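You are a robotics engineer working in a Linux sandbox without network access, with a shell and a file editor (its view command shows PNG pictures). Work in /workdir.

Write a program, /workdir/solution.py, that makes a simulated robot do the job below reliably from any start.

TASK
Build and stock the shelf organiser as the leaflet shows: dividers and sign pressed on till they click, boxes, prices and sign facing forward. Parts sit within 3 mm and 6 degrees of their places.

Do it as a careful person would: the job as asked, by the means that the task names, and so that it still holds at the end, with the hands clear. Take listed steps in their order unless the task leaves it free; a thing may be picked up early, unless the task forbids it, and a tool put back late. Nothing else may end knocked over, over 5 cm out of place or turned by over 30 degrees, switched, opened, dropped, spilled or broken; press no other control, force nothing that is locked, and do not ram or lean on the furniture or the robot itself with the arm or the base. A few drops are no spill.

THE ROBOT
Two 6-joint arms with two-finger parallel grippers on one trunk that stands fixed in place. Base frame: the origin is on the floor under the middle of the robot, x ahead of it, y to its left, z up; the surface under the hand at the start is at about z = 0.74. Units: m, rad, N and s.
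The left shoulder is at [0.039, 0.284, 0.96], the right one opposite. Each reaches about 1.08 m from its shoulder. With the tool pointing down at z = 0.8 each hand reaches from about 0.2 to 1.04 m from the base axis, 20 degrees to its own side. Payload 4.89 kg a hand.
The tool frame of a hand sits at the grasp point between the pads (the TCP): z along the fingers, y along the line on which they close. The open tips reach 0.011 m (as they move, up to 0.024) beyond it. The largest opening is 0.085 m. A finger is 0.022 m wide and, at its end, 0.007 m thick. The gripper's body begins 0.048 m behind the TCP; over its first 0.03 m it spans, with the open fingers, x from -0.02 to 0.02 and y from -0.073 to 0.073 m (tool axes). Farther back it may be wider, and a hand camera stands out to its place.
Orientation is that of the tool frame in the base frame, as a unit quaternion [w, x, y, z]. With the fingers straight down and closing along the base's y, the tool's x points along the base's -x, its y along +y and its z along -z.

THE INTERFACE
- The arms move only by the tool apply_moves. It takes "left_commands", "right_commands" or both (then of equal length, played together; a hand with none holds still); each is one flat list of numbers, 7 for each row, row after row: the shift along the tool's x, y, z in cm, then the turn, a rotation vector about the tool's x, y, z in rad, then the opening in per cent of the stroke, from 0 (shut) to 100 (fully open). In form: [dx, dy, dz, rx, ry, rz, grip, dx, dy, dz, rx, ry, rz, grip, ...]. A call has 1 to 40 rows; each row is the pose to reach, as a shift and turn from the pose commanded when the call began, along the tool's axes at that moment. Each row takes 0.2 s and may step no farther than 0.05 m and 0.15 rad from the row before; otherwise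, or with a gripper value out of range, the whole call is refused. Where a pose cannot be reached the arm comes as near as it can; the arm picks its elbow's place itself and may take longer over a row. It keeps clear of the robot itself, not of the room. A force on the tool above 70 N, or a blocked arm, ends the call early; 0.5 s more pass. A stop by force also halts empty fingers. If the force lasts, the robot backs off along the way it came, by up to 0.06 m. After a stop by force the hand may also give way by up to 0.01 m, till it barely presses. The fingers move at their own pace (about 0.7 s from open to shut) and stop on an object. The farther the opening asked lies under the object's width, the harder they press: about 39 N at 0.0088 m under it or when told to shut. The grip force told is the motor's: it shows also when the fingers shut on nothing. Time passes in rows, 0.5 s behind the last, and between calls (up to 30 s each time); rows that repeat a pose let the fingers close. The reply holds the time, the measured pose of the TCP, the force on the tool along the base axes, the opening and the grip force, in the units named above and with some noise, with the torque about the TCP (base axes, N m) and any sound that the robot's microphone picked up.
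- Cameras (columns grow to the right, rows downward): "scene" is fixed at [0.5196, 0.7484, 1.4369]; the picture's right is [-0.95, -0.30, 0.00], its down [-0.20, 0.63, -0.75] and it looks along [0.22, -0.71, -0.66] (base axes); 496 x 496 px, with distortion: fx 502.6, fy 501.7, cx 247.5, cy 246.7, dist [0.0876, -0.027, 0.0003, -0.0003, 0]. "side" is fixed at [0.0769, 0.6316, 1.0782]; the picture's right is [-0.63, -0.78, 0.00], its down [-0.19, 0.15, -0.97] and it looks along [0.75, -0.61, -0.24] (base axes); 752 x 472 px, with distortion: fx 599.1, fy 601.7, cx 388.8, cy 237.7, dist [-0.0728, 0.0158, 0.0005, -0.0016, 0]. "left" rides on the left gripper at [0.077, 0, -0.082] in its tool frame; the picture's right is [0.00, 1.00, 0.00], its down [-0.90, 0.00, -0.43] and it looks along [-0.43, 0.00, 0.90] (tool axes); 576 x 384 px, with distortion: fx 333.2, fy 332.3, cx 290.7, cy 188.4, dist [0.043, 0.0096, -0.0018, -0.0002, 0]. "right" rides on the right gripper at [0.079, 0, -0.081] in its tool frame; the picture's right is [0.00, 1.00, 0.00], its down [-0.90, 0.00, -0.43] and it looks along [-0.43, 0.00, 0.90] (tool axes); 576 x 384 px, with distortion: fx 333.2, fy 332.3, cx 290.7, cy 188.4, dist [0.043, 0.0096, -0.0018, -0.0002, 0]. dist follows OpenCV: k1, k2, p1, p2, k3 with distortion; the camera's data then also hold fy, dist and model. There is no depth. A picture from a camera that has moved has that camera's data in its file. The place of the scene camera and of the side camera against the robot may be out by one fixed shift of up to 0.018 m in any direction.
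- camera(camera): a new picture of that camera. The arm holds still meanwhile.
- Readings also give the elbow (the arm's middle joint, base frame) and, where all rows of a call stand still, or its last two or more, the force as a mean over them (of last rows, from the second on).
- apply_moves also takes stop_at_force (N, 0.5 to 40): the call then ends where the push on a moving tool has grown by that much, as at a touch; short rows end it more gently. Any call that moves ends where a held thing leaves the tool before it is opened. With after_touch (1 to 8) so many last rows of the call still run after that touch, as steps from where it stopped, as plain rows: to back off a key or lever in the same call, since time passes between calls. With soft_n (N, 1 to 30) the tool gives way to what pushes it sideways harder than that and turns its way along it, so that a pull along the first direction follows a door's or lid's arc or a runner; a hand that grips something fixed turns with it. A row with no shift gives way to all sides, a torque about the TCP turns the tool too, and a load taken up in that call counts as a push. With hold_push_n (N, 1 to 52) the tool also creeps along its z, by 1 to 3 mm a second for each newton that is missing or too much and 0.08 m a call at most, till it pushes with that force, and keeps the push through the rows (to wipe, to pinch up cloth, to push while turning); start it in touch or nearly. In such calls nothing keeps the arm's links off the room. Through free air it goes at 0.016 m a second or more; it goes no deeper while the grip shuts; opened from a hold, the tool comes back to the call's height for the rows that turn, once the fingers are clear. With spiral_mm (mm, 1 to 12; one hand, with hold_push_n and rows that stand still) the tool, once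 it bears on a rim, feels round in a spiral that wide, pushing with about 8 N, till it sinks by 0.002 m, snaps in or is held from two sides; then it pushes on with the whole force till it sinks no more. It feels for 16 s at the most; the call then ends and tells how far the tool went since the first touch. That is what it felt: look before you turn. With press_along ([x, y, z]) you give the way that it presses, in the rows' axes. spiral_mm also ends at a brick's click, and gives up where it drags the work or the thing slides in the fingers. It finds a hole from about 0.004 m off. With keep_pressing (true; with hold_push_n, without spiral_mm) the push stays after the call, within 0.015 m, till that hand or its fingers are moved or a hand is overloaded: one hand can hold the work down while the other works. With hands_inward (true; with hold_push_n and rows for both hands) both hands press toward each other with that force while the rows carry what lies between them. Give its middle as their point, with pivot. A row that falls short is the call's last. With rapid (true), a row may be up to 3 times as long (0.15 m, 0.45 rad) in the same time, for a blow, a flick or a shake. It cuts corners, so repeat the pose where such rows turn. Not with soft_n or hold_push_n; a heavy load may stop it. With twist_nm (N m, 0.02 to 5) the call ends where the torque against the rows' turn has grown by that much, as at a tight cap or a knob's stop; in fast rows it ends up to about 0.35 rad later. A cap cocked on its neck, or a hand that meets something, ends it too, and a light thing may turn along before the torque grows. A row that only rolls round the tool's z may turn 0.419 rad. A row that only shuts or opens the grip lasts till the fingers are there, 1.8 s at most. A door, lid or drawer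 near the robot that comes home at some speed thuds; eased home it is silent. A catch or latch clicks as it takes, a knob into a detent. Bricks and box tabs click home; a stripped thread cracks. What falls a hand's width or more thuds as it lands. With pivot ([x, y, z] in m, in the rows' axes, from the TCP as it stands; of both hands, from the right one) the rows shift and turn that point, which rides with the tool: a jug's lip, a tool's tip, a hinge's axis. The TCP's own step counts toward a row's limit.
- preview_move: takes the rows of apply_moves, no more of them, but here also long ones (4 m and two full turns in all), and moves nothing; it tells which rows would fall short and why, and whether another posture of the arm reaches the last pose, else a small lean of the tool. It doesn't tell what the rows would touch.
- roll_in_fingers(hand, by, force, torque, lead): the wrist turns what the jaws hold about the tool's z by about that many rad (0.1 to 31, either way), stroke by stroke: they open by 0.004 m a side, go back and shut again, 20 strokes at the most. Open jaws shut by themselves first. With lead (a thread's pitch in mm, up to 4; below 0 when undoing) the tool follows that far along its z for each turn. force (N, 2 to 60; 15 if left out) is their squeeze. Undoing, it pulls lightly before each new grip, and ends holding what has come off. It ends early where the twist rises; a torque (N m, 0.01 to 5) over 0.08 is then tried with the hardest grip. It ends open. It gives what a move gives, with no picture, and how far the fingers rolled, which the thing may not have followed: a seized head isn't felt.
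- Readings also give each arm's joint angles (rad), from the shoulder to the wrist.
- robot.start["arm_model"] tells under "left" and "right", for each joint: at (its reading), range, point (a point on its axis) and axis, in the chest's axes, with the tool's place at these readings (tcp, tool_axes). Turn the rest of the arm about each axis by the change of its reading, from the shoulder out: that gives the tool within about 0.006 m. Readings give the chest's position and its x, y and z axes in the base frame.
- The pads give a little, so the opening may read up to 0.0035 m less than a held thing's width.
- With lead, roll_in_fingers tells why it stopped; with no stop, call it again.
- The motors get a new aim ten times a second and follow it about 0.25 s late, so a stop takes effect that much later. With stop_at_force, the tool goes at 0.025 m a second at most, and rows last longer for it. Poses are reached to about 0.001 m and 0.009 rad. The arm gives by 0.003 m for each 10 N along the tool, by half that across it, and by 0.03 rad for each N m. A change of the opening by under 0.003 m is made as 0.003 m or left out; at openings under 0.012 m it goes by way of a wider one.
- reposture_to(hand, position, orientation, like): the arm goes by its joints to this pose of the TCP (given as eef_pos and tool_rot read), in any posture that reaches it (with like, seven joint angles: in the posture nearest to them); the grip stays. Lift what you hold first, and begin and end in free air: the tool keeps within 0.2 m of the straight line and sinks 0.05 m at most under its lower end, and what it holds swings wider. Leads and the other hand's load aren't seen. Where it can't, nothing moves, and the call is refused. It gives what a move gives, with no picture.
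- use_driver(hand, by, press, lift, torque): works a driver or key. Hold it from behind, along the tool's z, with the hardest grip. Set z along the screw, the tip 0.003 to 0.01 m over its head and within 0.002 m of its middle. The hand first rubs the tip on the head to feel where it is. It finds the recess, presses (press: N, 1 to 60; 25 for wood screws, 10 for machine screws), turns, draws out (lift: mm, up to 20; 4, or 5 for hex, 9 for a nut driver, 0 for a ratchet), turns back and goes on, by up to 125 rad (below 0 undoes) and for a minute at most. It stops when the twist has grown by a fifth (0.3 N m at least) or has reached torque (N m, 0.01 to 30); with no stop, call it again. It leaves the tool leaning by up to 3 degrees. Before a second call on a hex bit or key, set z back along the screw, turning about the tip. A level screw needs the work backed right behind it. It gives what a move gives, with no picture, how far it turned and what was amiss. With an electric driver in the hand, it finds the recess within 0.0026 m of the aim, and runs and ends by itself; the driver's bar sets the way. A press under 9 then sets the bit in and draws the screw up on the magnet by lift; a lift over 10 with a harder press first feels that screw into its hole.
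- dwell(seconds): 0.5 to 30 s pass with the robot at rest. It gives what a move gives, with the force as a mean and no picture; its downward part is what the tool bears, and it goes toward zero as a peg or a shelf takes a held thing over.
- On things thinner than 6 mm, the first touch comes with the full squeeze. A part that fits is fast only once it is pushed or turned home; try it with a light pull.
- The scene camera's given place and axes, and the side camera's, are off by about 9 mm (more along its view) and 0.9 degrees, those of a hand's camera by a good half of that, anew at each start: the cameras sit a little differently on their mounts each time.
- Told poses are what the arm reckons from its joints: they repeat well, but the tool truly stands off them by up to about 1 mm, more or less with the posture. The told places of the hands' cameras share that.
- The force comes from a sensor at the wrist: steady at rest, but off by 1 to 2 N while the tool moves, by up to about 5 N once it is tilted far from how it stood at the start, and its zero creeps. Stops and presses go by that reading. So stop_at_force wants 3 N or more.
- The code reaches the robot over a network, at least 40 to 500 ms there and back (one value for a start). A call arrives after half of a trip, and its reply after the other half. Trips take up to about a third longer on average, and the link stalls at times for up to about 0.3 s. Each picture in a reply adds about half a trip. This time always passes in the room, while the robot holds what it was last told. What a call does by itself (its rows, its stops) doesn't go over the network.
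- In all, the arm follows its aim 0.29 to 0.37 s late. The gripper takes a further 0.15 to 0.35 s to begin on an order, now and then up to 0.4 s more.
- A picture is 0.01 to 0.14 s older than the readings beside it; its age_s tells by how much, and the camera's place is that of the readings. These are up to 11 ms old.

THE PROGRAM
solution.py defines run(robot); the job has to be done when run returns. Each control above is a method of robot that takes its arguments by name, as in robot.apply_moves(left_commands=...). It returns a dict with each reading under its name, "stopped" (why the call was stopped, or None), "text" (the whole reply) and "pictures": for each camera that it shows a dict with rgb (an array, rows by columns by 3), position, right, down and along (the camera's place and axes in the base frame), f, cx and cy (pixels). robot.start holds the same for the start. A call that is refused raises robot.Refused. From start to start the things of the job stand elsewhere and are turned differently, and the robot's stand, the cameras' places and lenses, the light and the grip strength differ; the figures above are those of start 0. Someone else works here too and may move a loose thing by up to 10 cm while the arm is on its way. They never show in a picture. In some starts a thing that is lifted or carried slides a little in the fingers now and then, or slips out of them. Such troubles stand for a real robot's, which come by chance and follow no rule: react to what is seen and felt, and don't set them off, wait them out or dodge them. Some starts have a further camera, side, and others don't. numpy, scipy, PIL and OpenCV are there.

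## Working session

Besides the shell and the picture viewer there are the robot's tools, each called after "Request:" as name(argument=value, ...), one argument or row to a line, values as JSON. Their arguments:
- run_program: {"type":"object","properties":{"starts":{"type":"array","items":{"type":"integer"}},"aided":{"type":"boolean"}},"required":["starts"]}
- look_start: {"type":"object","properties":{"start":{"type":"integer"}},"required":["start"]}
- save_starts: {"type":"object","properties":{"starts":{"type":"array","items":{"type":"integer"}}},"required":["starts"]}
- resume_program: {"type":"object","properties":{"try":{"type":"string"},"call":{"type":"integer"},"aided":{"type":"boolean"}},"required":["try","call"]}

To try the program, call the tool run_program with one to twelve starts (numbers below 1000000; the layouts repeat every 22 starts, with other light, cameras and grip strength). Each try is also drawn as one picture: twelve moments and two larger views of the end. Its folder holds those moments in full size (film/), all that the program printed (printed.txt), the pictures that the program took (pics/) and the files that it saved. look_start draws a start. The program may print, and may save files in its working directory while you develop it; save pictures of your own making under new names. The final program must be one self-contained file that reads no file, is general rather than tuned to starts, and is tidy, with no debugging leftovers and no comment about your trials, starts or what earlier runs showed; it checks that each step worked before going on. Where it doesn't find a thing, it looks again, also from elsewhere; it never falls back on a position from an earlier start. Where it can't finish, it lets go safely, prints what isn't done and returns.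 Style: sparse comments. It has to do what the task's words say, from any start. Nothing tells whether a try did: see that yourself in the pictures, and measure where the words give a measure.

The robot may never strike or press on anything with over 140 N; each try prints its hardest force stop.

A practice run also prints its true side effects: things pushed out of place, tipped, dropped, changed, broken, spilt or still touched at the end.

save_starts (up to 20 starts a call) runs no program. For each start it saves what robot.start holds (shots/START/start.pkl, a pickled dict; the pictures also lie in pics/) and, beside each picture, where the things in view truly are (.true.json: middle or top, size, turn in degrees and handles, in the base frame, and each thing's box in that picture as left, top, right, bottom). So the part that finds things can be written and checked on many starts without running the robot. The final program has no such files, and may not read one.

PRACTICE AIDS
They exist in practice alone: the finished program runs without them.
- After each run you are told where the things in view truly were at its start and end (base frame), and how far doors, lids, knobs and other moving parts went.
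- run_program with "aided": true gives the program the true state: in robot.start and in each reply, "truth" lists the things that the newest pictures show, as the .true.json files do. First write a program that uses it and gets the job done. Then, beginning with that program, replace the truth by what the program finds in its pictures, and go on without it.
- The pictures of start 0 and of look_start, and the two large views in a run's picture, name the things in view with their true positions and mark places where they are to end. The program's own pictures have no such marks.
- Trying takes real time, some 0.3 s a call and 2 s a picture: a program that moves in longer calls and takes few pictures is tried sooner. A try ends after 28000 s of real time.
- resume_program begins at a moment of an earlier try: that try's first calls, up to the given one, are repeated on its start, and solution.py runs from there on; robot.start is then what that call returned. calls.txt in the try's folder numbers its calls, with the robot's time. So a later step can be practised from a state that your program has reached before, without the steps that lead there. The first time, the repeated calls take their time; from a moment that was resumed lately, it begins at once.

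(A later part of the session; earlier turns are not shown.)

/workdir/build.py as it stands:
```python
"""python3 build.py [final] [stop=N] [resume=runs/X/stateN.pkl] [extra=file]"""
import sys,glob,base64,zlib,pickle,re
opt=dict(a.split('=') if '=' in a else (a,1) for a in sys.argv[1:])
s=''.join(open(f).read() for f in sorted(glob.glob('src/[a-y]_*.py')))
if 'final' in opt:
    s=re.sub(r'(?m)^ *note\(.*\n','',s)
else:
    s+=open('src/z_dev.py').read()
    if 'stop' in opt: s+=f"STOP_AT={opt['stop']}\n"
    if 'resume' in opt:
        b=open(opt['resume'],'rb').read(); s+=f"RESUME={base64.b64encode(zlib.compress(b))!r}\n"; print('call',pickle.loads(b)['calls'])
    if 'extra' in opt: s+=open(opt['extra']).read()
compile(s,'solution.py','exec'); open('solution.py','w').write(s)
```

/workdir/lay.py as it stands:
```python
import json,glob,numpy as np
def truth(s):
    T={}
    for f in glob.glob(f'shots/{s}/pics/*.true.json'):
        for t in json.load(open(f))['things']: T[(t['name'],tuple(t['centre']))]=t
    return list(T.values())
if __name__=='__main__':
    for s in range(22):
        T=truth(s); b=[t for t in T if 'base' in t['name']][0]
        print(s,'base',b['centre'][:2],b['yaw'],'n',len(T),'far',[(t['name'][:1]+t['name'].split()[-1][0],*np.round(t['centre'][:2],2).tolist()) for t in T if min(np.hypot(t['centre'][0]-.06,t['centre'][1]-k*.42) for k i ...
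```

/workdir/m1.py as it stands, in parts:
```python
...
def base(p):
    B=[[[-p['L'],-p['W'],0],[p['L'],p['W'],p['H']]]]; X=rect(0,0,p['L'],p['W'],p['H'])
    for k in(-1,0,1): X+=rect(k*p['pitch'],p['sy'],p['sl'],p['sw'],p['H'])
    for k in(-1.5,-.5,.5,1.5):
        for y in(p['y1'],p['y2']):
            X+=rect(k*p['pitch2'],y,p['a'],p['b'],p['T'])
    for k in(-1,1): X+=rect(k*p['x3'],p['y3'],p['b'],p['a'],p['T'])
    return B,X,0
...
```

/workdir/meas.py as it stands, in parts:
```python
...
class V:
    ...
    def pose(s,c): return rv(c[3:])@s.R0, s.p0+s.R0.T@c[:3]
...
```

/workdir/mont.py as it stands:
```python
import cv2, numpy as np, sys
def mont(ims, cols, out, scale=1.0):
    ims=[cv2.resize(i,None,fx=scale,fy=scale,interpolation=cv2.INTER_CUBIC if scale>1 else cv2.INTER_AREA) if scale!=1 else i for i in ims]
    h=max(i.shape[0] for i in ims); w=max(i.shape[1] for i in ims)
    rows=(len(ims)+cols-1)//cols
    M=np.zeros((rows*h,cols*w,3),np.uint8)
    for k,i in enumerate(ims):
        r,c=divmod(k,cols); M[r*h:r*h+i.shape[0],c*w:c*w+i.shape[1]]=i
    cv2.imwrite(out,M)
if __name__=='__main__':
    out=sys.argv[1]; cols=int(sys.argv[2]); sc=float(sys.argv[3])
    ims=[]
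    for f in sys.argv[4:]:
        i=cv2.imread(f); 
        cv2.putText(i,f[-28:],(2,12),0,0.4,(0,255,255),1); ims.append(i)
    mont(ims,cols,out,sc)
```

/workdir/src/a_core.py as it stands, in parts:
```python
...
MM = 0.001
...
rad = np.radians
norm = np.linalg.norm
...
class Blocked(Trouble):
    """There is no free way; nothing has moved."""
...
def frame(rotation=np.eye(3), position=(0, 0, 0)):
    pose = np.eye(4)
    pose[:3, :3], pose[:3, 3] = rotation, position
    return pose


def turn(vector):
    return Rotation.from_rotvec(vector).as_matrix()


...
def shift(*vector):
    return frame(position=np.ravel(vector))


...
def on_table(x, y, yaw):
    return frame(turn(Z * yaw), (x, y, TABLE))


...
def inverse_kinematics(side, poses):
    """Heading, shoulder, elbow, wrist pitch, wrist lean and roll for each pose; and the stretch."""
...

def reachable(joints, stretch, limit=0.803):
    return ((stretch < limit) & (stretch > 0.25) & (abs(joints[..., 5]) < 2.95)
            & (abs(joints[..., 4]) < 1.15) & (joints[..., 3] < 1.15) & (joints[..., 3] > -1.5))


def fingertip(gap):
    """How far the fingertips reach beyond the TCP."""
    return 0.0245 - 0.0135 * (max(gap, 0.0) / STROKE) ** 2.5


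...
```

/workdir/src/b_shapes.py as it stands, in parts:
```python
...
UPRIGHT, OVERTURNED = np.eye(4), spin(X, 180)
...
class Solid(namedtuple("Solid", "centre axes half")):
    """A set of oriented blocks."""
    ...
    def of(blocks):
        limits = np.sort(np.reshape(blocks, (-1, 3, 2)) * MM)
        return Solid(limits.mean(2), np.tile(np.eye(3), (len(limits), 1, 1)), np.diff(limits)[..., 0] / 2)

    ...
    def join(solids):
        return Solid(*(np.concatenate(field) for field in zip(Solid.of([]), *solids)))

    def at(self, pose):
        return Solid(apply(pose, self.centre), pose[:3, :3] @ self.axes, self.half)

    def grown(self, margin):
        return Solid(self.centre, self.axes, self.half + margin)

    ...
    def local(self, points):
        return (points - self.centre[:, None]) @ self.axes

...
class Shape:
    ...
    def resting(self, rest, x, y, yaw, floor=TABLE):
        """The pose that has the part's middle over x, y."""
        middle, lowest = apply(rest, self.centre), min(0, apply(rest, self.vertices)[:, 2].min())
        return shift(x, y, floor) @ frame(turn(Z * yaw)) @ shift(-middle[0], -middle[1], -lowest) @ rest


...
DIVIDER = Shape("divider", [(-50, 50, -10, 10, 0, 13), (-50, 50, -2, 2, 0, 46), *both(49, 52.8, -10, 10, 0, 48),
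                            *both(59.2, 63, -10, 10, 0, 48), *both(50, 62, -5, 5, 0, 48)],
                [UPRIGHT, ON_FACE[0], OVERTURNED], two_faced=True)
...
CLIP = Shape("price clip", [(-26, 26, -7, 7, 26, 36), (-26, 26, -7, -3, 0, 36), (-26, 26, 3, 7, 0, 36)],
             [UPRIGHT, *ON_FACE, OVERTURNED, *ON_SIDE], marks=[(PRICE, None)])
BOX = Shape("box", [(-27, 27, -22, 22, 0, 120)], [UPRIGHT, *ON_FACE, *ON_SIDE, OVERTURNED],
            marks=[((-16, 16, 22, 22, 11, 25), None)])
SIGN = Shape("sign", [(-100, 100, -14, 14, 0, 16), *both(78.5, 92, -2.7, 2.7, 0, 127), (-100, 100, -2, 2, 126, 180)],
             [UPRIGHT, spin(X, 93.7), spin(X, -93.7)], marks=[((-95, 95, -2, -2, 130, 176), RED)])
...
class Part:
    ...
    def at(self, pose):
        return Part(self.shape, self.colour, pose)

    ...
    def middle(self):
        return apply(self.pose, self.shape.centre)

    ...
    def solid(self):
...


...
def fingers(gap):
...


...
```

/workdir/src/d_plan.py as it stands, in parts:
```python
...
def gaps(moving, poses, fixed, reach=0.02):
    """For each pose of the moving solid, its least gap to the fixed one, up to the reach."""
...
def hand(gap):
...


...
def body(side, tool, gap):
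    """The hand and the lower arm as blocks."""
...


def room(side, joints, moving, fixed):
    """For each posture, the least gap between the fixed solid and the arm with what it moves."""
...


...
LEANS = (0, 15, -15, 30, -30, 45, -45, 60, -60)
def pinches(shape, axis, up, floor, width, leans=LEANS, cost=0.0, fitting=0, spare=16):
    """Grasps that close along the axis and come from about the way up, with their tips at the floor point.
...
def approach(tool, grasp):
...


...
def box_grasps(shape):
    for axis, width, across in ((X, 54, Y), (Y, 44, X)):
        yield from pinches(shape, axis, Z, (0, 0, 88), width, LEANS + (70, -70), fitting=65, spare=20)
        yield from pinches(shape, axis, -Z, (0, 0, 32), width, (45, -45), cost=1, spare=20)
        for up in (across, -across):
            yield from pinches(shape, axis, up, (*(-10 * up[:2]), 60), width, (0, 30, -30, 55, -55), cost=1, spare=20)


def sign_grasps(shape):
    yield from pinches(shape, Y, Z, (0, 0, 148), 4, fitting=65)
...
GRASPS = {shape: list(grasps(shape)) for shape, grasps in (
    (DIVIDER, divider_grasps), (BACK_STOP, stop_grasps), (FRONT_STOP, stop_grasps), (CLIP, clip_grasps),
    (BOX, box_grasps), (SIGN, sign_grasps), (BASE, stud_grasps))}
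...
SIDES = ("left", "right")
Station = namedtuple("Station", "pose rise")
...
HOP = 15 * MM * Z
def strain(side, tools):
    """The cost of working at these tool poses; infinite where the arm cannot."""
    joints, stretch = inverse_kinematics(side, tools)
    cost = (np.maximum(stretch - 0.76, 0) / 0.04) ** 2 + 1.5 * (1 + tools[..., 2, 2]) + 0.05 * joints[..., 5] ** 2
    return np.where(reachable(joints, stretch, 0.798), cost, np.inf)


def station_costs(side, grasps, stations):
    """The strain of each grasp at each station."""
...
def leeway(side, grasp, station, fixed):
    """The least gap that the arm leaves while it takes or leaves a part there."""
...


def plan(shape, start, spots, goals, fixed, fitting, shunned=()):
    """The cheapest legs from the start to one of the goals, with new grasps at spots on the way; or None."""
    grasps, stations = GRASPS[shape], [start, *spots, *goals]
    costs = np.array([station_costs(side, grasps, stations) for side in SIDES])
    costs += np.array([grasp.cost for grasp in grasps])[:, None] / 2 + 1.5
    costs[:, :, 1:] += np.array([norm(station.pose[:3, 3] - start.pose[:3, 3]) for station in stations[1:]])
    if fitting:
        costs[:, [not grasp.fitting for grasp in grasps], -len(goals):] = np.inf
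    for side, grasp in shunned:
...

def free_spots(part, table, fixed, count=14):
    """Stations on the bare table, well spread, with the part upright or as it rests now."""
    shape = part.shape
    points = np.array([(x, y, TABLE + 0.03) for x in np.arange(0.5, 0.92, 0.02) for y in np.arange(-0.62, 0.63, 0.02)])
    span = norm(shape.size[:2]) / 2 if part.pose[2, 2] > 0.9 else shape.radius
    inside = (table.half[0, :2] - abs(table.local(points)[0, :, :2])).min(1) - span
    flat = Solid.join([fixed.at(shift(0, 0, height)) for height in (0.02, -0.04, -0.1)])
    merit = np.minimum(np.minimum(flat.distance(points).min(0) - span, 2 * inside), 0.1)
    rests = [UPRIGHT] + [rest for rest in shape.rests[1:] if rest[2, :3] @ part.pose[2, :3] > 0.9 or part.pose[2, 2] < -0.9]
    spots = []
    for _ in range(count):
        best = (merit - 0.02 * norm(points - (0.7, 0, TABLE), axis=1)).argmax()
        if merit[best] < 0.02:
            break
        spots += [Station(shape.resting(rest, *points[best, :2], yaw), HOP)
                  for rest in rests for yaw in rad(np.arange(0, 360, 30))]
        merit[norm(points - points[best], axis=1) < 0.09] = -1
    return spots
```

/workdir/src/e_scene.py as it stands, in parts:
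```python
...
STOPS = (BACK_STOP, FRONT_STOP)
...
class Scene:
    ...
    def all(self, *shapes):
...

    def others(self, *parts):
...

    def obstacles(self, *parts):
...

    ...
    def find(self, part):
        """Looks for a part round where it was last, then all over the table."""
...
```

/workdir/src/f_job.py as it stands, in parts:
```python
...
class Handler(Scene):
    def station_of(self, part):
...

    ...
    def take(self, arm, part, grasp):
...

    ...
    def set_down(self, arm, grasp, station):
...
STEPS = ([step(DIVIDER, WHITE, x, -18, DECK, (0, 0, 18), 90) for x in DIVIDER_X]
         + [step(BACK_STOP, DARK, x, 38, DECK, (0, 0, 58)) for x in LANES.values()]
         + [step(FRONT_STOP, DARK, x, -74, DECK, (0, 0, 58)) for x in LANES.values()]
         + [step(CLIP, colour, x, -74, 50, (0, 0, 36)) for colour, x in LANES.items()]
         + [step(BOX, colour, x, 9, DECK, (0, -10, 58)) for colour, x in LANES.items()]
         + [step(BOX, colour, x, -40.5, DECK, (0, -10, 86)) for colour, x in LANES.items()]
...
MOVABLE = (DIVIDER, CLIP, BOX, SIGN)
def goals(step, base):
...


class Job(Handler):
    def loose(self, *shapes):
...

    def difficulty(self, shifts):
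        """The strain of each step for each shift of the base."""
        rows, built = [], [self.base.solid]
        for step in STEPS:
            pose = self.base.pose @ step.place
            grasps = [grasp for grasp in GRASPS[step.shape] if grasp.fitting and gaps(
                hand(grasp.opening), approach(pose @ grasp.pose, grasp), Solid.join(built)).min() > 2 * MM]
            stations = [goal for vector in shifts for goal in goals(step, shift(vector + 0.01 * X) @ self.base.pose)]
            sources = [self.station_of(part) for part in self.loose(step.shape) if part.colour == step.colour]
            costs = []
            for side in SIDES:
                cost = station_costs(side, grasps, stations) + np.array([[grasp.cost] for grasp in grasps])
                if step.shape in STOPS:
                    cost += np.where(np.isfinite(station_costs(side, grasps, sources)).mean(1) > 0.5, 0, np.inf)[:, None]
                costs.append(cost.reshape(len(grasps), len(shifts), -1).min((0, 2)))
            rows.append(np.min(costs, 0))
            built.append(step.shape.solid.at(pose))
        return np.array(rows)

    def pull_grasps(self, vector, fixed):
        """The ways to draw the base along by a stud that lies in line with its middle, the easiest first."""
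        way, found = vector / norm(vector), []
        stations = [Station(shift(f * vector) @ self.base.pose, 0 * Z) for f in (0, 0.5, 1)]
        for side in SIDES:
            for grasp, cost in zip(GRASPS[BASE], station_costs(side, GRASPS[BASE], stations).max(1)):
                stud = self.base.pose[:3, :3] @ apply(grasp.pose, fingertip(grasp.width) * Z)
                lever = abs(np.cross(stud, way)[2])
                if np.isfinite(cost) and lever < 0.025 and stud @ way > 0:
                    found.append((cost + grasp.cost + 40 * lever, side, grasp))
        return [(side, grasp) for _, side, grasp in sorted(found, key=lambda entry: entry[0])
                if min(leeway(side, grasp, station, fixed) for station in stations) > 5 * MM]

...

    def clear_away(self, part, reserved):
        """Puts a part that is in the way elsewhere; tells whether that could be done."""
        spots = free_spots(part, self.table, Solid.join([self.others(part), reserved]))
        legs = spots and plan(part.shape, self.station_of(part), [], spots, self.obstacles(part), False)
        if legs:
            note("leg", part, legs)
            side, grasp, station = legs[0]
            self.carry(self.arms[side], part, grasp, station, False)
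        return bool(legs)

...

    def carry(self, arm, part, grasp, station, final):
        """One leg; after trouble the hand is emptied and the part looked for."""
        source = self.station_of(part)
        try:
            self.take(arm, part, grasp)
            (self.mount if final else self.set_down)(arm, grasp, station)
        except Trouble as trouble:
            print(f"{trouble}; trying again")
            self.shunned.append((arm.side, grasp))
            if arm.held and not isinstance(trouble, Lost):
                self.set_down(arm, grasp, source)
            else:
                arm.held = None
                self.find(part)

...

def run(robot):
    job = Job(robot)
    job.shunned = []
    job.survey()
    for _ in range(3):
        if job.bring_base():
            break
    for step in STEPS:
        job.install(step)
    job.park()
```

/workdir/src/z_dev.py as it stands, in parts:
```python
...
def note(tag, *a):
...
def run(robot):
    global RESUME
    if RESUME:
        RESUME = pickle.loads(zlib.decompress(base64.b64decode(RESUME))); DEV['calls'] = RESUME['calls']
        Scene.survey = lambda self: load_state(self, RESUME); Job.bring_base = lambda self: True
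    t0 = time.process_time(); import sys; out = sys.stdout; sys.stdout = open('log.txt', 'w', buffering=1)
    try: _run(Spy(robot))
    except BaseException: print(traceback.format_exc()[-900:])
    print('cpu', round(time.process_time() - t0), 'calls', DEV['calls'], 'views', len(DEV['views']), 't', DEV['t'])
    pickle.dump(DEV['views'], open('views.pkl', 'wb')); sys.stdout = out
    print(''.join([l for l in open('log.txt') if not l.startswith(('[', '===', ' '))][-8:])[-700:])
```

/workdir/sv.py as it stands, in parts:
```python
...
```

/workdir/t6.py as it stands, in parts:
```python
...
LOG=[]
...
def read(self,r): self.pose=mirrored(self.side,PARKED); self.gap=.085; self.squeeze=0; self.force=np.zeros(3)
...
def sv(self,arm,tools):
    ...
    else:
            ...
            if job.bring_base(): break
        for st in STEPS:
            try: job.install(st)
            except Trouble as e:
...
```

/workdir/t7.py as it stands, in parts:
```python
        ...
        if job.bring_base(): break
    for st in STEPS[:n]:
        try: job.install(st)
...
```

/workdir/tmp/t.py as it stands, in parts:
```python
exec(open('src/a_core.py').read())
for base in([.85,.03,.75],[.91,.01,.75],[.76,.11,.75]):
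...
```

```bash
cd /workdir && cat > t8.py <<'EOF'
from dv import *
tb=Solid.of([(600,1320,-700,700,700,740)])
def best(pose,skews,off):
    out=[]
    for axis,width,across,half in((X,54,Y,22),(Y,44,X,27)):
      for sk in skews:
        R=turn(Z*rad(sk))
        for lean in(45,-45,55,-55,65,-65,75,-75):
          for floor in (88,100):
            way=-turn(R@axis*rad(lean))@Z; h=way*[1,1,0]/norm(way[:2])
            pad=np.array([0,0,floor*MM])+Z*(11*abs(np.sin(rad(lean)))+10*np.cos(rad(lean)))*MM-h*(half-9)*MM*off
            g=frame(np.array([np.cross(R@axis,way),R@axis,way]).T,pad+way*(10*MM-fingertip(width*MM)))
            for side in SIDES:
                j,st=inverse_kinematics(side,(pose@g)[None])
                if abs(j[0,4])<1.15 and j[0,3]>-1.5 and room(side,j,fingers(.085),tb)[0]>.003: out.append((round(float(st[0]),3),side[0],lean,sk,floor))
    return min(out)
for s in range(22):
    for t in truth(s):
        c=t['centre']
        if 'box' in t['name'] and min(np.hypot(c[0]-.06,c[1]-k*.42) for k in(1,-1))>0.975:
            p=on_table(c[0],c[1],rad(t['yaw'])); print(s,c[:2],t['yaw'],best(p,[0],0),best(p,[0],1),best(p,[0,15,-15],1))
EOF
python3 t8.py
```

```text
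0 [1.038, -0.03] 73.0 (0.803, 'l', -65, 0, 100) (0.79, 'l', -65, 0, 100) (0.787, 'r', -65, 15, 100)
1 [0.972, 0.005] 104.0 (0.735, 'r', -65, 0, 100) (0.722, 'r', -65, 0, 100) (0.716, 'r', -65, 15, 100)
1 [1.061, -0.167] -52.0 (0.771, 'r', 55, 0, 100) (0.759, 'r', 55, 0, 100) (0.744, 'r', 65, -15, 100)
5 [0.999, -0.047] -113.0 (0.773, 'l', 65, 0, 100) (0.759, 'l', 65, 0, 100) (0.741, 'r', 55, -15, 88)
6 [1.028, -0.146] -90.0 (0.74, 'r', 65, 0, 100) (0.727, 'r', 65, 0, 100) (0.716, 'r', 65, 15, 100)
7 [1.001, 0.062] -10.0 (0.733, 'l', -65, 0, 100) (0.716, 'l', -65, 0, 100) (0.71, 'l', -65, -15, 100)
7 [0.969, -0.041] -39.0 (0.728, 'r', 55, 0, 100) (0.717, 'r', 55, 0, 100) (0.699, 'r', 65, -15, 100)
8 [1.083, -0.421] -120.0 (0.779, 'r', 55, 0, 88) (0.768, 'r', 55, 0, 100) (0.743, 'r', 65, 15, 100)
10 [1.032, 0.029] -123.0 (0.773, 'l', 65, 0, 100) (0.761, 'l', 65, 0, 100) (0.759, 'l', 65, 15, 100)
11 [1.084, -0.19] 22.0 (0.773, 'r', -65, 0, 100) (0.755, 'r', -65, 0, 100) (0.755, 'r', -65, -15, 100)
12 [1.003, -0.058] -90.0 (0.751, 'r', 65, 0, 100) (0.739, 'r', 65, 0, 100) (0.722, 'r', 65, 15, 100)
15 [1.013, 0.046] -8.0 (0.753, 'l', -65, 0, 100) (0.736, 'l', -65, 0, 100) (0.727, 'l', -65, -15, 100)
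16 [1.084, -0.175] -137.0 (0.798, 'r', 55, 0, 88) (0.783, 'r', 55, 0, 88) (0.762, 'r', 65, -15, 100)
17 [1.02, -0.147] 4.0 (0.726, 'r', -65, 0, 100) (0.708, 'r', -65, 0, 100) (0.701, 'r', -65, 15, 100)
18 [1.005, -0.046] -73.0 (0.74, 'r', 65, 0, 100) (0.727, 'r', 65, 0, 100) (0.727, 'r', 65, 0, 100)
19 [1.056, -0.364] -93.0 (0.722, 'r', 65, 0, 100) (0.709, 'r', 65, 0, 100) (0.709, 'r', 65, 0, 100)
20 [1.022, -0.199] -72.0 (0.71, 'r', 65, 0, 100) (0.697, 'r', 65, 0, 100) (0.697, 'r', 65, 0, 100)
21 [1.059, -0.277] -41.0 (0.773, 'r', 55, 0, 88) (0.764, 'r', 55, 0, 88) (0.738, 'r', 55, -15, 100)
21 [1.056, -0.133] 158.0 (0.806, 'r', 55, 0, 100) (0.794, 'r', 55, 0, 88) (0.764, 'r', 55, 15, 100)
```

```bash
cd /workdir && cat > ed.py <<'EOF'
class F:
    def __init__(s,p): s.p='/workdir/'+p; s.t=open(s.p).read()
    def rep(s,a,b):
        assert s.t.count(a)==1,(s.t.count(a),a); s.t=s.t.replace(a,b); return s
    def span(s,a,b,new):
        i=s.t.index(a); j=len(s.t) if b is None else s.t.index(b,i+1); s.t=s.t[:i]+new+s.t[j:]; return s
    def __enter__(s): return s
    def __exit__(s,e,*a):
        if e is None: open(s.p,'w').write(s.t)
EOF
python3 - <<'EOF'
from ed import F
with F('src/a_core.py') as f: f.rep("limit=0.803","limit=0.812")
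with F('src/d_plan.py') as f:
    f.rep("reachable(joints, stretch, 0.798)","reachable(joints, stretch, 0.804)")
    f.rep('''    for axis, width, across in ((X, 54, Y), (Y, 44, X)):
        yield from pinches(shape, axis, Z, (0, 0, 88), width, LEANS + (70, -70), fitting=65, spare=20)
''','''    for axis, width, across in ((X, 54, Y), (Y, 44, X)):
        yield from pinches(shape, axis, Z, (0, 0, 88), width, LEANS[:7], fitting=50, spare=20)
        yield from pinches(shape, axis, Z, (0, 0, 96), width, LEANS[3:7], cost=0.3, fitting=50, spare=16)
        for sign in (1, -1):
            rim = sign * np.cross(axis, Z) * (shape.size @ across / 2 / MM - 10)
            for height in (86, 98):
                yield from pinches(shape, axis, Z, rim + height * Z, width, (sign * 55, sign * 65), cost=0.5, spare=20)
''')
    f.span("def free_spots(",None,'''def free_spots(part, table, fixed, count=24):
    """Stations on the bare table, well spread, with the part upright or as it rests now."""
    shape = part.shape
    points = np.array([(x, y, 0) for x in np.arange(0.5, 0.94, 0.025) for y in np.arange(-0.65, 0.66, 0.025)])
    points = points[(abs(table.local(points)[0]) < table.half[0] - 0.03)[:, :2].all(1)]
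    rests = [UPRIGHT] + [rest for rest in shape.rests[1:] if rest[2, :3] @ part.pose[2, :3] > 0.9 or part.pose[2, 2] < -0.9]
    poses = np.tile([shape.resting(rest, 0, 0, yaw) for rest in rests for yaw in rad(np.arange(0, 360, 30))],
                    (len(points), 1, 1, 1))
    poses[..., :3, 3] += points[:, None]
    free = np.array([gaps(shape.hull, column, fixed, 0.05) for column in poses.swapaxes(0, 1)]).T
    corners = shape.hull.corners()[0] @ poses[..., :3, :3].swapaxes(-1, -2) + poses[..., None, :3, 3]
    inside = table.half[0, :2] - abs(table.local(corners.reshape(-1, 3))[0, :, :2]).reshape(*free.shape, -1, 2)
    usable = (free > 0.016) & (inside.min((2, 3)) > 0.005)
    merit, spots = (free * usable).mean(1), []
    for _ in range(count):
        best = merit.argmax()
        if merit[best] <= 0:
            break
        spots += [Station(pose, HOP) for pose in poses[best, usable[best]]]
        merit[norm(points - points[best], axis=1) < 0.07] = 0
    return spots
''')
    f.rep("def plan(shape, start, spots, goals, fixed, fitting, shunned=()):","def plan(shape, start, spots, goals, fixed, fitting, shunned=()):")
with F('src/f_job.py') as f:
    f.span("    def difficulty(","    def pull_grasps(",'''    def difficulty(self, shifts):
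        """The strain of each step for each shift of the base."""
        rows, built = [], [self.base.solid]
        for step in STEPS:
            pose, steepest = self.base.pose @ step.place, np.cos(rad(50 if step.shape is SIGN else 35))
            grasps = [grasp for grasp in GRASPS[step.shape] if grasp.fitting and -grasp.pose[2, 2] > steepest and gaps(
                hand(grasp.opening), approach(pose @ grasp.pose, grasp), Solid.join(built)).min() > 2 * MM]
            stations = [goal for vector in shifts for goal in goals(step, shift(vector + 0.012 * X) @ self.base.pose)]
            parts = [part for part in self.loose(step.shape) if part.colour == step.colour]
            costs = []
            for side in SIDES:
                cost = station_costs(side, grasps, stations) + np.array([[grasp.cost] for grasp in grasps])
                if step.shape in STOPS:
                    cost[[not all(self.can_take(side, grasp, part) for part in parts) for grasp in grasps]] = np.inf
                elif step.shape is DIVIDER and not any(part.middle[1] * (1 if side == "left" else -1) > 0 for part in parts):
                    cost += 2
                costs.append(cost.reshape(len(grasps), len(shifts), -1).min((0, 2)))
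            rows.append(np.min(costs, 0))
            built.append(step.shape.solid.at(pose))
        return np.array(rows)

    def can_take(self, side, grasp, part):
        station = self.station_of(part)
        return (np.isfinite(station_costs(side, [grasp], [station])[0, 0])
                and leeway(side, grasp, station, self.obstacles(part, *self.loose(*MOVABLE))) > 2 * MM)

''')
    f.span("    def clear_away(","    def carry(",'''    def route_for(self, part, ends, final, ignored=()):
        spots = free_spots(part, self.table, self.others(part)) if final and part.shape not in STOPS else []
        return ends and plan(part.shape, self.station_of(part), spots, ends, self.obstacles(part, *ignored), final, self.shunned)

    def make_room(self, part, ends, final, depth):
        """Clears away a part that keeps the hand from this one; tells whether it did."""
        movable = [other for other in self.loose(*MOVABLE) if other is not part]
        for ignored in [[other] for other in movable if norm(other.middle - part.middle) < 0.3] + [movable]:
            legs = self.route_for(part, ends, final, ignored) or []
            stations = [self.station_of(part)] + [leg.station for leg in legs]
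            uses = [(leg.side, leg.grasp, station) for k, leg in enumerate(legs) for station in stations[k:k + 2]]
            reserved = Solid.join([body(side, station.pose @ grasp.pose, grasp.opening) for side, grasp, station in uses])
            if any(self.clear_away(other, reserved, depth - 1) for other in ignored
                   if any(leeway(*use, other.solid) < 2 * MM for use in uses)):
                return True
        return False

    def clear_away(self, part, reserved, depth=2):
        """Puts a part elsewhere, out of the reserved space; tells whether that could be done."""
        for _ in range(4):
            spots = free_spots(part, self.table, Solid.join([self.others(part), reserved]))
            legs = self.route_for(part, spots, False)
            if legs:
                if self.carry(part, legs[0], False):
                    return True
            elif not (depth and self.make_room(part, spots, False, depth)):
                break
        return False

    def fetch_far(self):
        """Brings round the parts that the built organiser would bar the hands from."""
        built = Solid.join([step.shape.solid.at(self.base.pose @ step.place) for step in STEPS[:-1]])
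        fixed = Solid.join([built, self.obstacles(*self.loose(*MOVABLE))])
        for part in self.loose(BOX, CLIP, SIGN):
            spots = free_spots(part, self.table, self.others(part), 8)
            if spots and not plan(part.shape, self.station_of(part), [], spots, fixed, False):
                self.clear_away(part, Solid.join([self.base.solid.grown(0.02), part.solid.grown(0.05)]))

''')
    f.span("    def carry(","def run(",'''    def carry(self, part, leg, final):
        """One leg; after trouble the hand is emptied and the part looked for. Tells whether it went well."""
        arm, source = self.arms[leg.side], self.station_of(part)
        note("leg", part, [leg])
        try:
            self.take(arm, part, leg.grasp)
            (self.mount if final else self.set_down)(arm, leg.grasp, leg.station)
            return True
        except Trouble as trouble:
            print(f"{trouble}; trying again")
            self.shunned.append((leg.side, leg.grasp))
            if arm.held and not isinstance(trouble, Lost):
                self.set_down(arm, leg.grasp, source)
            else:
                arm.held = None
                self.find(part)
            return False

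    def install(self, step):
        self.shunned = []
        for _ in range(10):
            ends = goals(step, self.base.pose)
            parts = sorted((part for part in self.loose(step.shape) if part.colour == step.colour),
                           key=lambda part: norm(part.middle - self.base.middle))
            for part in parts:
                legs = self.route_for(part, ends, True)
                if legs:
                    self.carry(part, legs[0], len(legs) == 1)
                    if part.place is not None:
                        return
                    break
            else:
                if not any(self.make_room(part, ends, True, 2) for part in parts):
                    raise Blocked(f"no {step.shape.name} can be brought to its place")


''')
    f.rep('''            break
    for step in STEPS:''','''            break
    job.fetch_far()
    for step in STEPS:''')
with F('src/z_dev.py') as f: f.rep("Job.bring_base = lambda self: True","Job.bring_base = Job.fetch_far = lambda self: True")
with F('t6.py') as f: f.rep("        for st in STEPS:\n","        job.fetch_far(); LOG.append('|')\n        for st in STEPS:\n")
with F('t7.py') as f: f.rep("    for st in STEPS[:n]:","    job.fetch_far()\n    for st in STEPS[:n]:")
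EOF
timeout 570 python3 t6.py 'range(11)' | cut -c1-460
```

```text
0 cpu 19 sim 1015 D30.0/188 PULL[-180. -160.]['orange box', 'orange price clip'] bo:r0 pr:r0 find D30.0/35 PULL[-0. 60.][] find D0.8/3 | di:l0 di:r60 di:r15 di:l0 di:l60 di:l60 di:l15 di:l0 di:l60 di:l0 ba:r0 ba:l0 ba:l0 fr:r15 fr:l15 fr:l0 bo:r0 pr:r15 pr:r0 pr:r0 pr:r0 bo:r15 bo:r0 bo:r0 bo:l55 bo:r15 bo:r0 bo:r0 si:r40 si:r0
1 cpu 13 sim 856 D1.2/3 | di:l0 di:l60 di:l0 di:l60 di:l0 di:l0 di:l60 di:l15 ba:l0 ba:l0 ba:l0 fr:l0 fr:l0 fr:l0 pr:r0 pr:r15 pr:r0 pr:l0 bo:l45 bo:r15 bo:l15 bo:r0 si:r45 bo:r45 bo:r15 si:r0 si:l0
2 cpu 10 sim 948 D2.3/6 | di:l30 di:l60 di:l0 di:l60 di:l0 di:l60 di:l0 di:l60 di:l15 ba:l0 ba:l15 ba:l30 fr:l0 fr:l0 fr:l0 pr:r45 pr:l15 pr:l0 pr:r0 bo:r30 bo:r15 bo:l15 bo:r30 bo:r0 bo:l0 bo:r0 bo:r0 si:r40 si:l45
3 cpu 11 sim 888 D2.1/5 | di:l60 di:l60 di:l0 di:l60 di:l0 di:l0 di:l15 di:l60 di:l0 ba:l0 ba:l15 ba:l30 fr:l0 fr:l0 fr:l0 pr:r15 pr:r30 pr:l0 pr:r0 bo:l15 bo:r30 bo:r15 bo:l0 bo:r15 bo:r0 si:r40 si:l30
4 cpu 11 sim 901 D30.0/95 PULL[-60.  80.][] find D1.3/4 | di:l60 di:l0 di:l0 di:l60 di:l0 di:l45 di:l0 di:l60 di:l0 ba:l0 ba:l0 ba:l0 fr:l0 fr:l0 fr:l30 pr:r15 pr:l15 pr:r15 bo:r0 pr:l15 bo:l30 bo:l0 bo:l15 bo:r0 bo:l15 bo:r30 bo:r0 si:r45
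5 cpu 16 sim 952 D30.0/33 PULL[-40.  -0.][] find D0.8/2 | di:l15 di:l0 di:l60 di:l0 di:l60 di:l0 di:l15 di:l60 di:l0 ba:l15 ba:l0 ba:l0 fr:l0 fr:l0 fr:l0 pr:l0 pr:l15 pr:r15 bo:r15 bo:l15 bo:l45 bo:r0 bo:r0 bo:l15 si:r30 bo:r30 bo:l0 bo:r15 si:r15
6 cpu 12 sim 837 D30.0/126 PULL[-120.   20.][] find D0.2/1 | di:l60 di:l0 di:l0 di:l15 di:l60 di:l0 di:l60 di:l15 ba:l0 ba:l0 ba:l0 fr:l0 fr:l0 fr:l15 pr:r15 pr:r0 pr:r15 bo:r0 bo:r0 bo:r30 bo:r0 si:r40 bo:r30 bo:r0 bo:l15 si:r15
7 cpu 12 sim 910 D1.3/3 | di:l0 di:l60 di:l60 di:l15 di:l60 di:l60 di:l0 di:l0 di:l0 ba:l0 ba:l0 ba:l15 fr:l0 fr:l0 fr:l0 pr:l0 pr:r0 pr:l15 pr:r0 bo:l30 bo:l15 bo:r30 bo:r15 bo:r15 bo:r0 si:r40 si:l30
8 cpu 16 sim 925 D30.0/126 PULL[-140.   20.][] find D0.6/2 | di:l0 di:l60 di:l60 di:l15 di:l0 di:l60 di:l0 di:l60 di:l0 ba:l0 ba:l0 ba:l0 fr:l0 fr:l0 fr:l0 pr:r15 pr:r15 pr:l0 bo:r0 pr:r15 bo:r15 bo:r0 bo:r0 bo:r15 bo:r0 si:r40 bo:r45 bo:r0 si:r15
9 cpu 17 sim 913 D30.0/128 PULL[-120.   40.]['orange box'] bo:r0 find D2.2/4 | di:l60 di:l0 di:l60 di:l60 di:l0 di:l60 di:l15 di:l0 di:r30 ba:l0 ba:l0 ba:r15 fr:l0 fr:l15 fr:r30 pr:r15 pr:r15 pr:r0 pr:r0 bo:r0 bo:r0 bo:r0 bo:r0 bo:r0 bo:r0 si:r40 si:r0
10 cpu 11 sim 984 D1.3/3 | di:l60 di:l0 di:l15 di:l60 di:l0 di:l0 di:l60 di:l0 di:l15 di:l60 di:l15 ba:l0 ba:l0 ba:l15 fr:l0 fr:l0 fr:l0 pr:r15 pr:r15 pr:r15 pr:r15 pr:r0 bo:r30 bo:l45 bo:r15 bo:r30 bo:l15 bo:r15 bo:r0 si:r0 si:l30
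```

```bash
cd /workdir && python3 build.py
```

```text
(no output)
```

Request:
run_program(
  starts=[2,11,14,16],
)

```text
start 2: the program ran to its end; ended at 1350 s after 660 calls; force stops 0; side effects: none; picture: runs/011_start2/film.png
truly, at the start (base frame, m): shelf organiser base middle [0.845, 0.07, 0.75], turned -90.0 degrees; clear front stop middle [0.701, 0.425, 0.776], turned -89.0 degrees; clear front stop middle [0.746, 0.426, 0.776], turned -89.0 degrees; clear front stop middle [0.791, 0.426, 0.776], turned -89.0 degrees; grey back stop middle [0.703, 0.321, 0.786], turned -89.0 degrees; grey back stop middle [0.748, 0.322, 0.786], turned -89.0 degrees; grey back stop middle [0.793, 0.322, 0.786], turned -89.0 degrees; pink rose mask box middle [0.835, -0.246, 0.8], turned 9.0 degrees; pink rose mask box middle [0.728, -0.34, 0.8], turned 112.0 degrees; pink price clip middle [0.741, -0.255, 0.758], turned 8.0 degrees; teal sea spray box middle [0.912, -0.405, 0.8], turned 121.0 degrees; teal sea spray box middle [0.804, -0.389, 0.8], turned 6.0 degrees; teal price clip middle [0.671, 0.131, 0.758], turned 59.0 degrees; orange ginger tonic box middle [0.879, -0.162, 0.8], turned -177.0 degrees; orange ginger tonic box middle [0.657, -0.032, 0.8], turned -133.0 degrees; orange price clip middle [0.725, -0.157, 0.758], turned -4.0 degrees
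truly, at the end (base frame, m): shelf organiser base middle [0.846, 0.07, 0.75], turned -90.0 degrees; clear front stop middle [0.771, -0.015, 0.784], turned 90.0 degrees; clear front stop middle [0.772, 0.07, 0.784], turned 90.0 degrees; clear front stop middle [0.772, 0.156, 0.784], turned 90.0 degrees; grey back stop middle [0.883, -0.015, 0.794], turned -90.0 degrees; grey back stop middle [0.883, 0.069, 0.794], turned 90.0 degrees; grey back stop middle [0.884, 0.154, 0.794], turned 90.0 degrees; pink rose mask box middle [0.855, 0.154, 0.812], turned -90.0 degrees; pink rose mask box middle [0.807, 0.156, 0.812], turned -90.0 degrees; pink price clip middle [0.772, 0.156, 0.808], turned -90.0 degrees; teal sea spray box middle [0.805, 0.07, 0.812], turned -90.0 degrees; teal sea spray box middle [0.854, 0.069, 0.812], turned -90.0 degrees; teal price clip middle [0.772, 0.07, 0.808], turned -90.0 degrees; orange ginger tonic box middle [0.805, -0.014, 0.812], turned -90.0 degrees; orange ginger tonic box middle [0.854, -0.015, 0.812], turned -90.0 degrees; orange price clip middle [0.771, -0.015, 0.808], turned -90.0 degrees
cpu 56 calls 660 views 158 t 1349.7

start 11: the program ran to its end; ended at 883 s after 394 calls; force stops 0; side effects: none; picture: runs/011_start11/film.png
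truly, at the start (base frame, m): shelf organiser base middle [0.862, 0.117, 0.75], turned -91.0 degrees; clear front stop middle [0.694, 0.443, 0.776], turned -95.0 degrees; clear front stop middle [0.739, 0.439, 0.776], turned -95.0 degrees; clear front stop middle [0.784, 0.435, 0.776], turned -95.0 degrees; grey back stop middle [0.687, 0.339, 0.786], turned -95.0 degrees; grey back stop middle [0.732, 0.336, 0.786], turned -95.0 degrees; grey back stop middle [0.777, 0.332, 0.786], turned -95.0 degrees; pink rose mask box middle [0.714, -0.399, 0.8], turned -61.0 degrees; pink rose mask box middle [0.815, -0.319, 0.8], turned 9.0 degrees; pink price clip middle [0.66, -0.078, 0.758], turned -132.0 degrees; teal sea spray box middle [1.084, -0.19, 0.8], turned 22.0 degrees; teal sea spray box middle [0.676, 0.016, 0.8], turned 79.0 degrees; teal price clip middle [0.844, -0.158, 0.758], turned 18.0 degrees; orange ginger tonic box middle [0.713, -0.228, 0.8], turned -149.0 degrees; orange ginger tonic box middle [0.72, -0.318, 0.8], turned 24.0 degrees; orange price clip middle [0.86, -0.435, 0.758], turned -66.0 degrees
truly, at the end (base frame, m): shelf organiser base middle [0.817, 0.099, 0.75], turned -92.0 degrees; clear front stop middle [0.695, 0.443, 0.776], turned -95.0 degrees; clear front stop middle [0.776, 0.399, 0.762], turned -118.0 degrees; clear front stop middle [0.746, 0.186, 0.784], turned 88.0 degrees; grey back stop middle [0.852, 0.012, 0.794], turned 88.0 degrees; grey back stop middle [0.855, 0.097, 0.794], turned 88.0 degrees; grey back stop middle [0.858, 0.182, 0.794], turned 88.0 degrees; pink rose mask box middle [0.714, -0.399, 0.8], turned -61.0 degrees; pink rose mask box middle [0.815, -0.319, 0.8], turned 9.0 degrees; pink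 price clip middle [0.66, -0.078, 0.758], turned -132.0 degrees; teal sea spray box middle [1.084, -0.19, 0.8], turned 22.0 degrees; teal sea spray box middle [0.676, 0.016, 0.8], turned 79.0 degrees; teal price clip middle [0.844, -0.158, 0.758], turned 18.0 degrees; orange ginger tonic box middle [0.713, -0.228, 0.8], turned -149.0 degrees; orange ginger tonic box middle [0.72, -0.318, 0.8], turned 24.0 degrees; orange price clip middle [0.86, -0.435, 0.758], turned -66.0 degrees
<run_path>.Lost: the front stop slipped out of the fingers

During handling of the above exception, another exception occurred:

Traceback (most recent call last):
<run_path>.Trouble: the front stop is not to be found

cpu 40 calls 394 views 110 t 882.0

start 14: the program ran to its end; ended at 195 s after 79 calls; force stops 0; side effects: none; picture: runs/011_start14/film.png
truly, at the start (base frame, m): shelf organiser base middle [0.912, 0.011, 0.75], turned 176.0 degrees; clear front stop middle [0.663, 0.286, 0.776], turned -71.0 degrees; clear front stop middle [0.705, 0.3, 0.776], turned -71.0 degrees; clear front stop middle [0.748, 0.315, 0.776], turned -71.0 degrees; grey back stop middle [0.698, 0.188, 0.786], turned -71.0 degrees; grey back stop middle [0.741, 0.203, 0.786], turned -71.0 degrees; grey back stop middle [0.783, 0.217, 0.786], turned -71.0 degrees; pink rose mask box middle [0.945, -0.168, 0.8], turned 123.0 degrees; pink rose mask box middle [0.787, -0.433, 0.8], turned -63.0 degrees; pink price clip middle [0.753, -0.522, 0.758], turned 69.0 degrees; teal sea spray box middle [0.734, -0.251, 0.8], turned 55.0 degrees; teal sea spray box middle [0.681, -0.075, 0.8], turned -89.0 degrees; teal price clip middle [0.779, -0.128, 0.758], turned 144.0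 degrees; orange ginger tonic box middle [0.652, -0.204, 0.8], turned -167.0 degrees; orange ginger tonic box middle [0.832, -0.214, 0.8], turned 83.0 degrees; orange price clip middle [0.969, -0.472, 0.758], turned -168.0 degrees
truly, at the end (base frame, m): shelf organiser base middle [0.884, 0.016, 0.75], turned 174.0 degrees; clear front stop middle [0.663, 0.286, 0.776], turned -71.0 degrees; clear front stop middle [0.705, 0.3, 0.776], turned -71.0 degrees; clear front stop middle [0.748, 0.315, 0.776], turned -71.0 degrees; grey back stop middle [0.698, 0.188, 0.786], turned -71.0 degrees; grey back stop middle [0.741, 0.203, 0.786], turned -71.0 degrees; grey back stop middle [0.783, 0.217, 0.786], turned -71.0 degrees; pink rose mask box middle [0.945, -0.168, 0.8], turned 123.0 degrees; pink rose mask box middle [0.787, -0.433, 0.8], turned -63.0 degrees; pink price clip middle [0.753, -0.522, 0.758], turned 69.0 degrees; teal sea spray box middle [0.734, -0.251, 0.8], turned 55.0 degrees; teal sea spray box middle [0.65, -0.125, 0.8], turned -150.0 degrees; teal price clip middle [0.779, -0.128, 0.758], turned 144.0 degrees; orange ginger tonic box middle [0.652, -0.204, 0.8], turned -167.0 degrees; orange ginger tonic box middle [0.832, -0.214, 0.8], turned 83.0 degrees; orange price clip middle [0.969, -0.472, 0.758], turned -168.0 degrees
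Traceback (most recent call last):
<run_path>.Blocked: no divider can be brought to its place

cpu 44 calls 79 views 28 t 194.8

start 16: the program ran to its end; ended at 1846 s after 873 calls; force stops 0; side effects: none; picture: runs/011_start16/film.png
truly, at the start (base frame, m): shelf organiser base middle [0.84, 0.095, 0.75], turned 90.0 degrees; clear front stop middle [0.674, 0.414, 0.776], turned -92.0 degrees; clear front stop middle [0.719, 0.412, 0.776], turned -92.0 degrees; clear front stop middle [0.764, 0.41, 0.776], turned -92.0 degrees; grey back stop middle [0.672, 0.31, 0.786], turned -92.0 degrees; grey back stop middle [0.717, 0.308, 0.786], turned -92.0 degrees; grey back stop middle [0.762, 0.306, 0.786], turned -92.0 degrees; pink rose mask box middle [1.084, -0.175, 0.8], turned -137.0 degrees; pink rose mask box middle [0.668, -0.277, 0.8], turned 142.0 degrees; pink price clip middle [0.654, 0.045, 0.758], turned 77.0 degrees; teal sea spray box middle [0.86, -0.272, 0.8], turned -108.0 degrees; teal sea spray box middle [0.789, -0.169, 0.8], turned 43.0 degrees; teal price clip middle [0.885, -0.1, 0.758], turned 142.0 degrees; orange ginger tonic box middle [0.709, -0.132, 0.8], turned -77.0 degrees; orange ginger tonic box middle [0.747, -0.297, 0.8], turned 75.0 degrees; orange price clip middle [0.722, -0.407, 0.758], turned -173.0 degrees
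truly, at the end (base frame, m): shelf organiser base middle [0.824, 0.08, 0.75], turned 89.0 degrees; clear front stop middle [0.9, 0.164, 0.784], turned -91.0 degrees; clear front stop middle [0.898, 0.078, 0.784], turned 89.0 degrees; clear front stop middle [0.897, -0.006, 0.784], turned 89.0 degrees; grey back stop middle [0.787, 0.165, 0.794], turned 89.0 degrees; grey back stop middle [0.786, 0.081, 0.794], turned 89.0 degrees; grey back stop middle [0.785, -0.004, 0.794], turned 89.0 degrees; pink rose mask box middle [0.863, -0.004, 0.812], turned 90.0 degrees; pink rose mask box middle [0.814, -0.005, 0.812], turned 90.0 degrees; pink price clip middle [0.897, -0.005, 0.808], turned 89.0 degrees; teal sea spray box middle [0.866, 0.079, 0.812], turned 89.0 degrees; teal sea spray box middle [0.815, 0.081, 0.812], turned 89.0 degrees; teal price clip middle [0.899, 0.079, 0.808], turned 89.0 degrees; orange ginger tonic box middle [0.816, 0.164, 0.812], turned 89.0 degrees; orange ginger tonic box middle [0.867, 0.162, 0.812], turned 89.0 degrees; orange price clip middle [0.9, 0.163, 0.808], turned 89.0 degrees
the divider cannot be made out in the fingers; trying again
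the divider cannot be made out in the fingers; trying again
the divider cannot be made out in the fingers; trying again
the base is not where it was; trying again
the divider cannot be made out in the fingers; trying again
the base is not where it was; trying again
the teal box cannot be made out in the fingers; trying again
cpu 59 calls 873 views 218 t 1845.7
```

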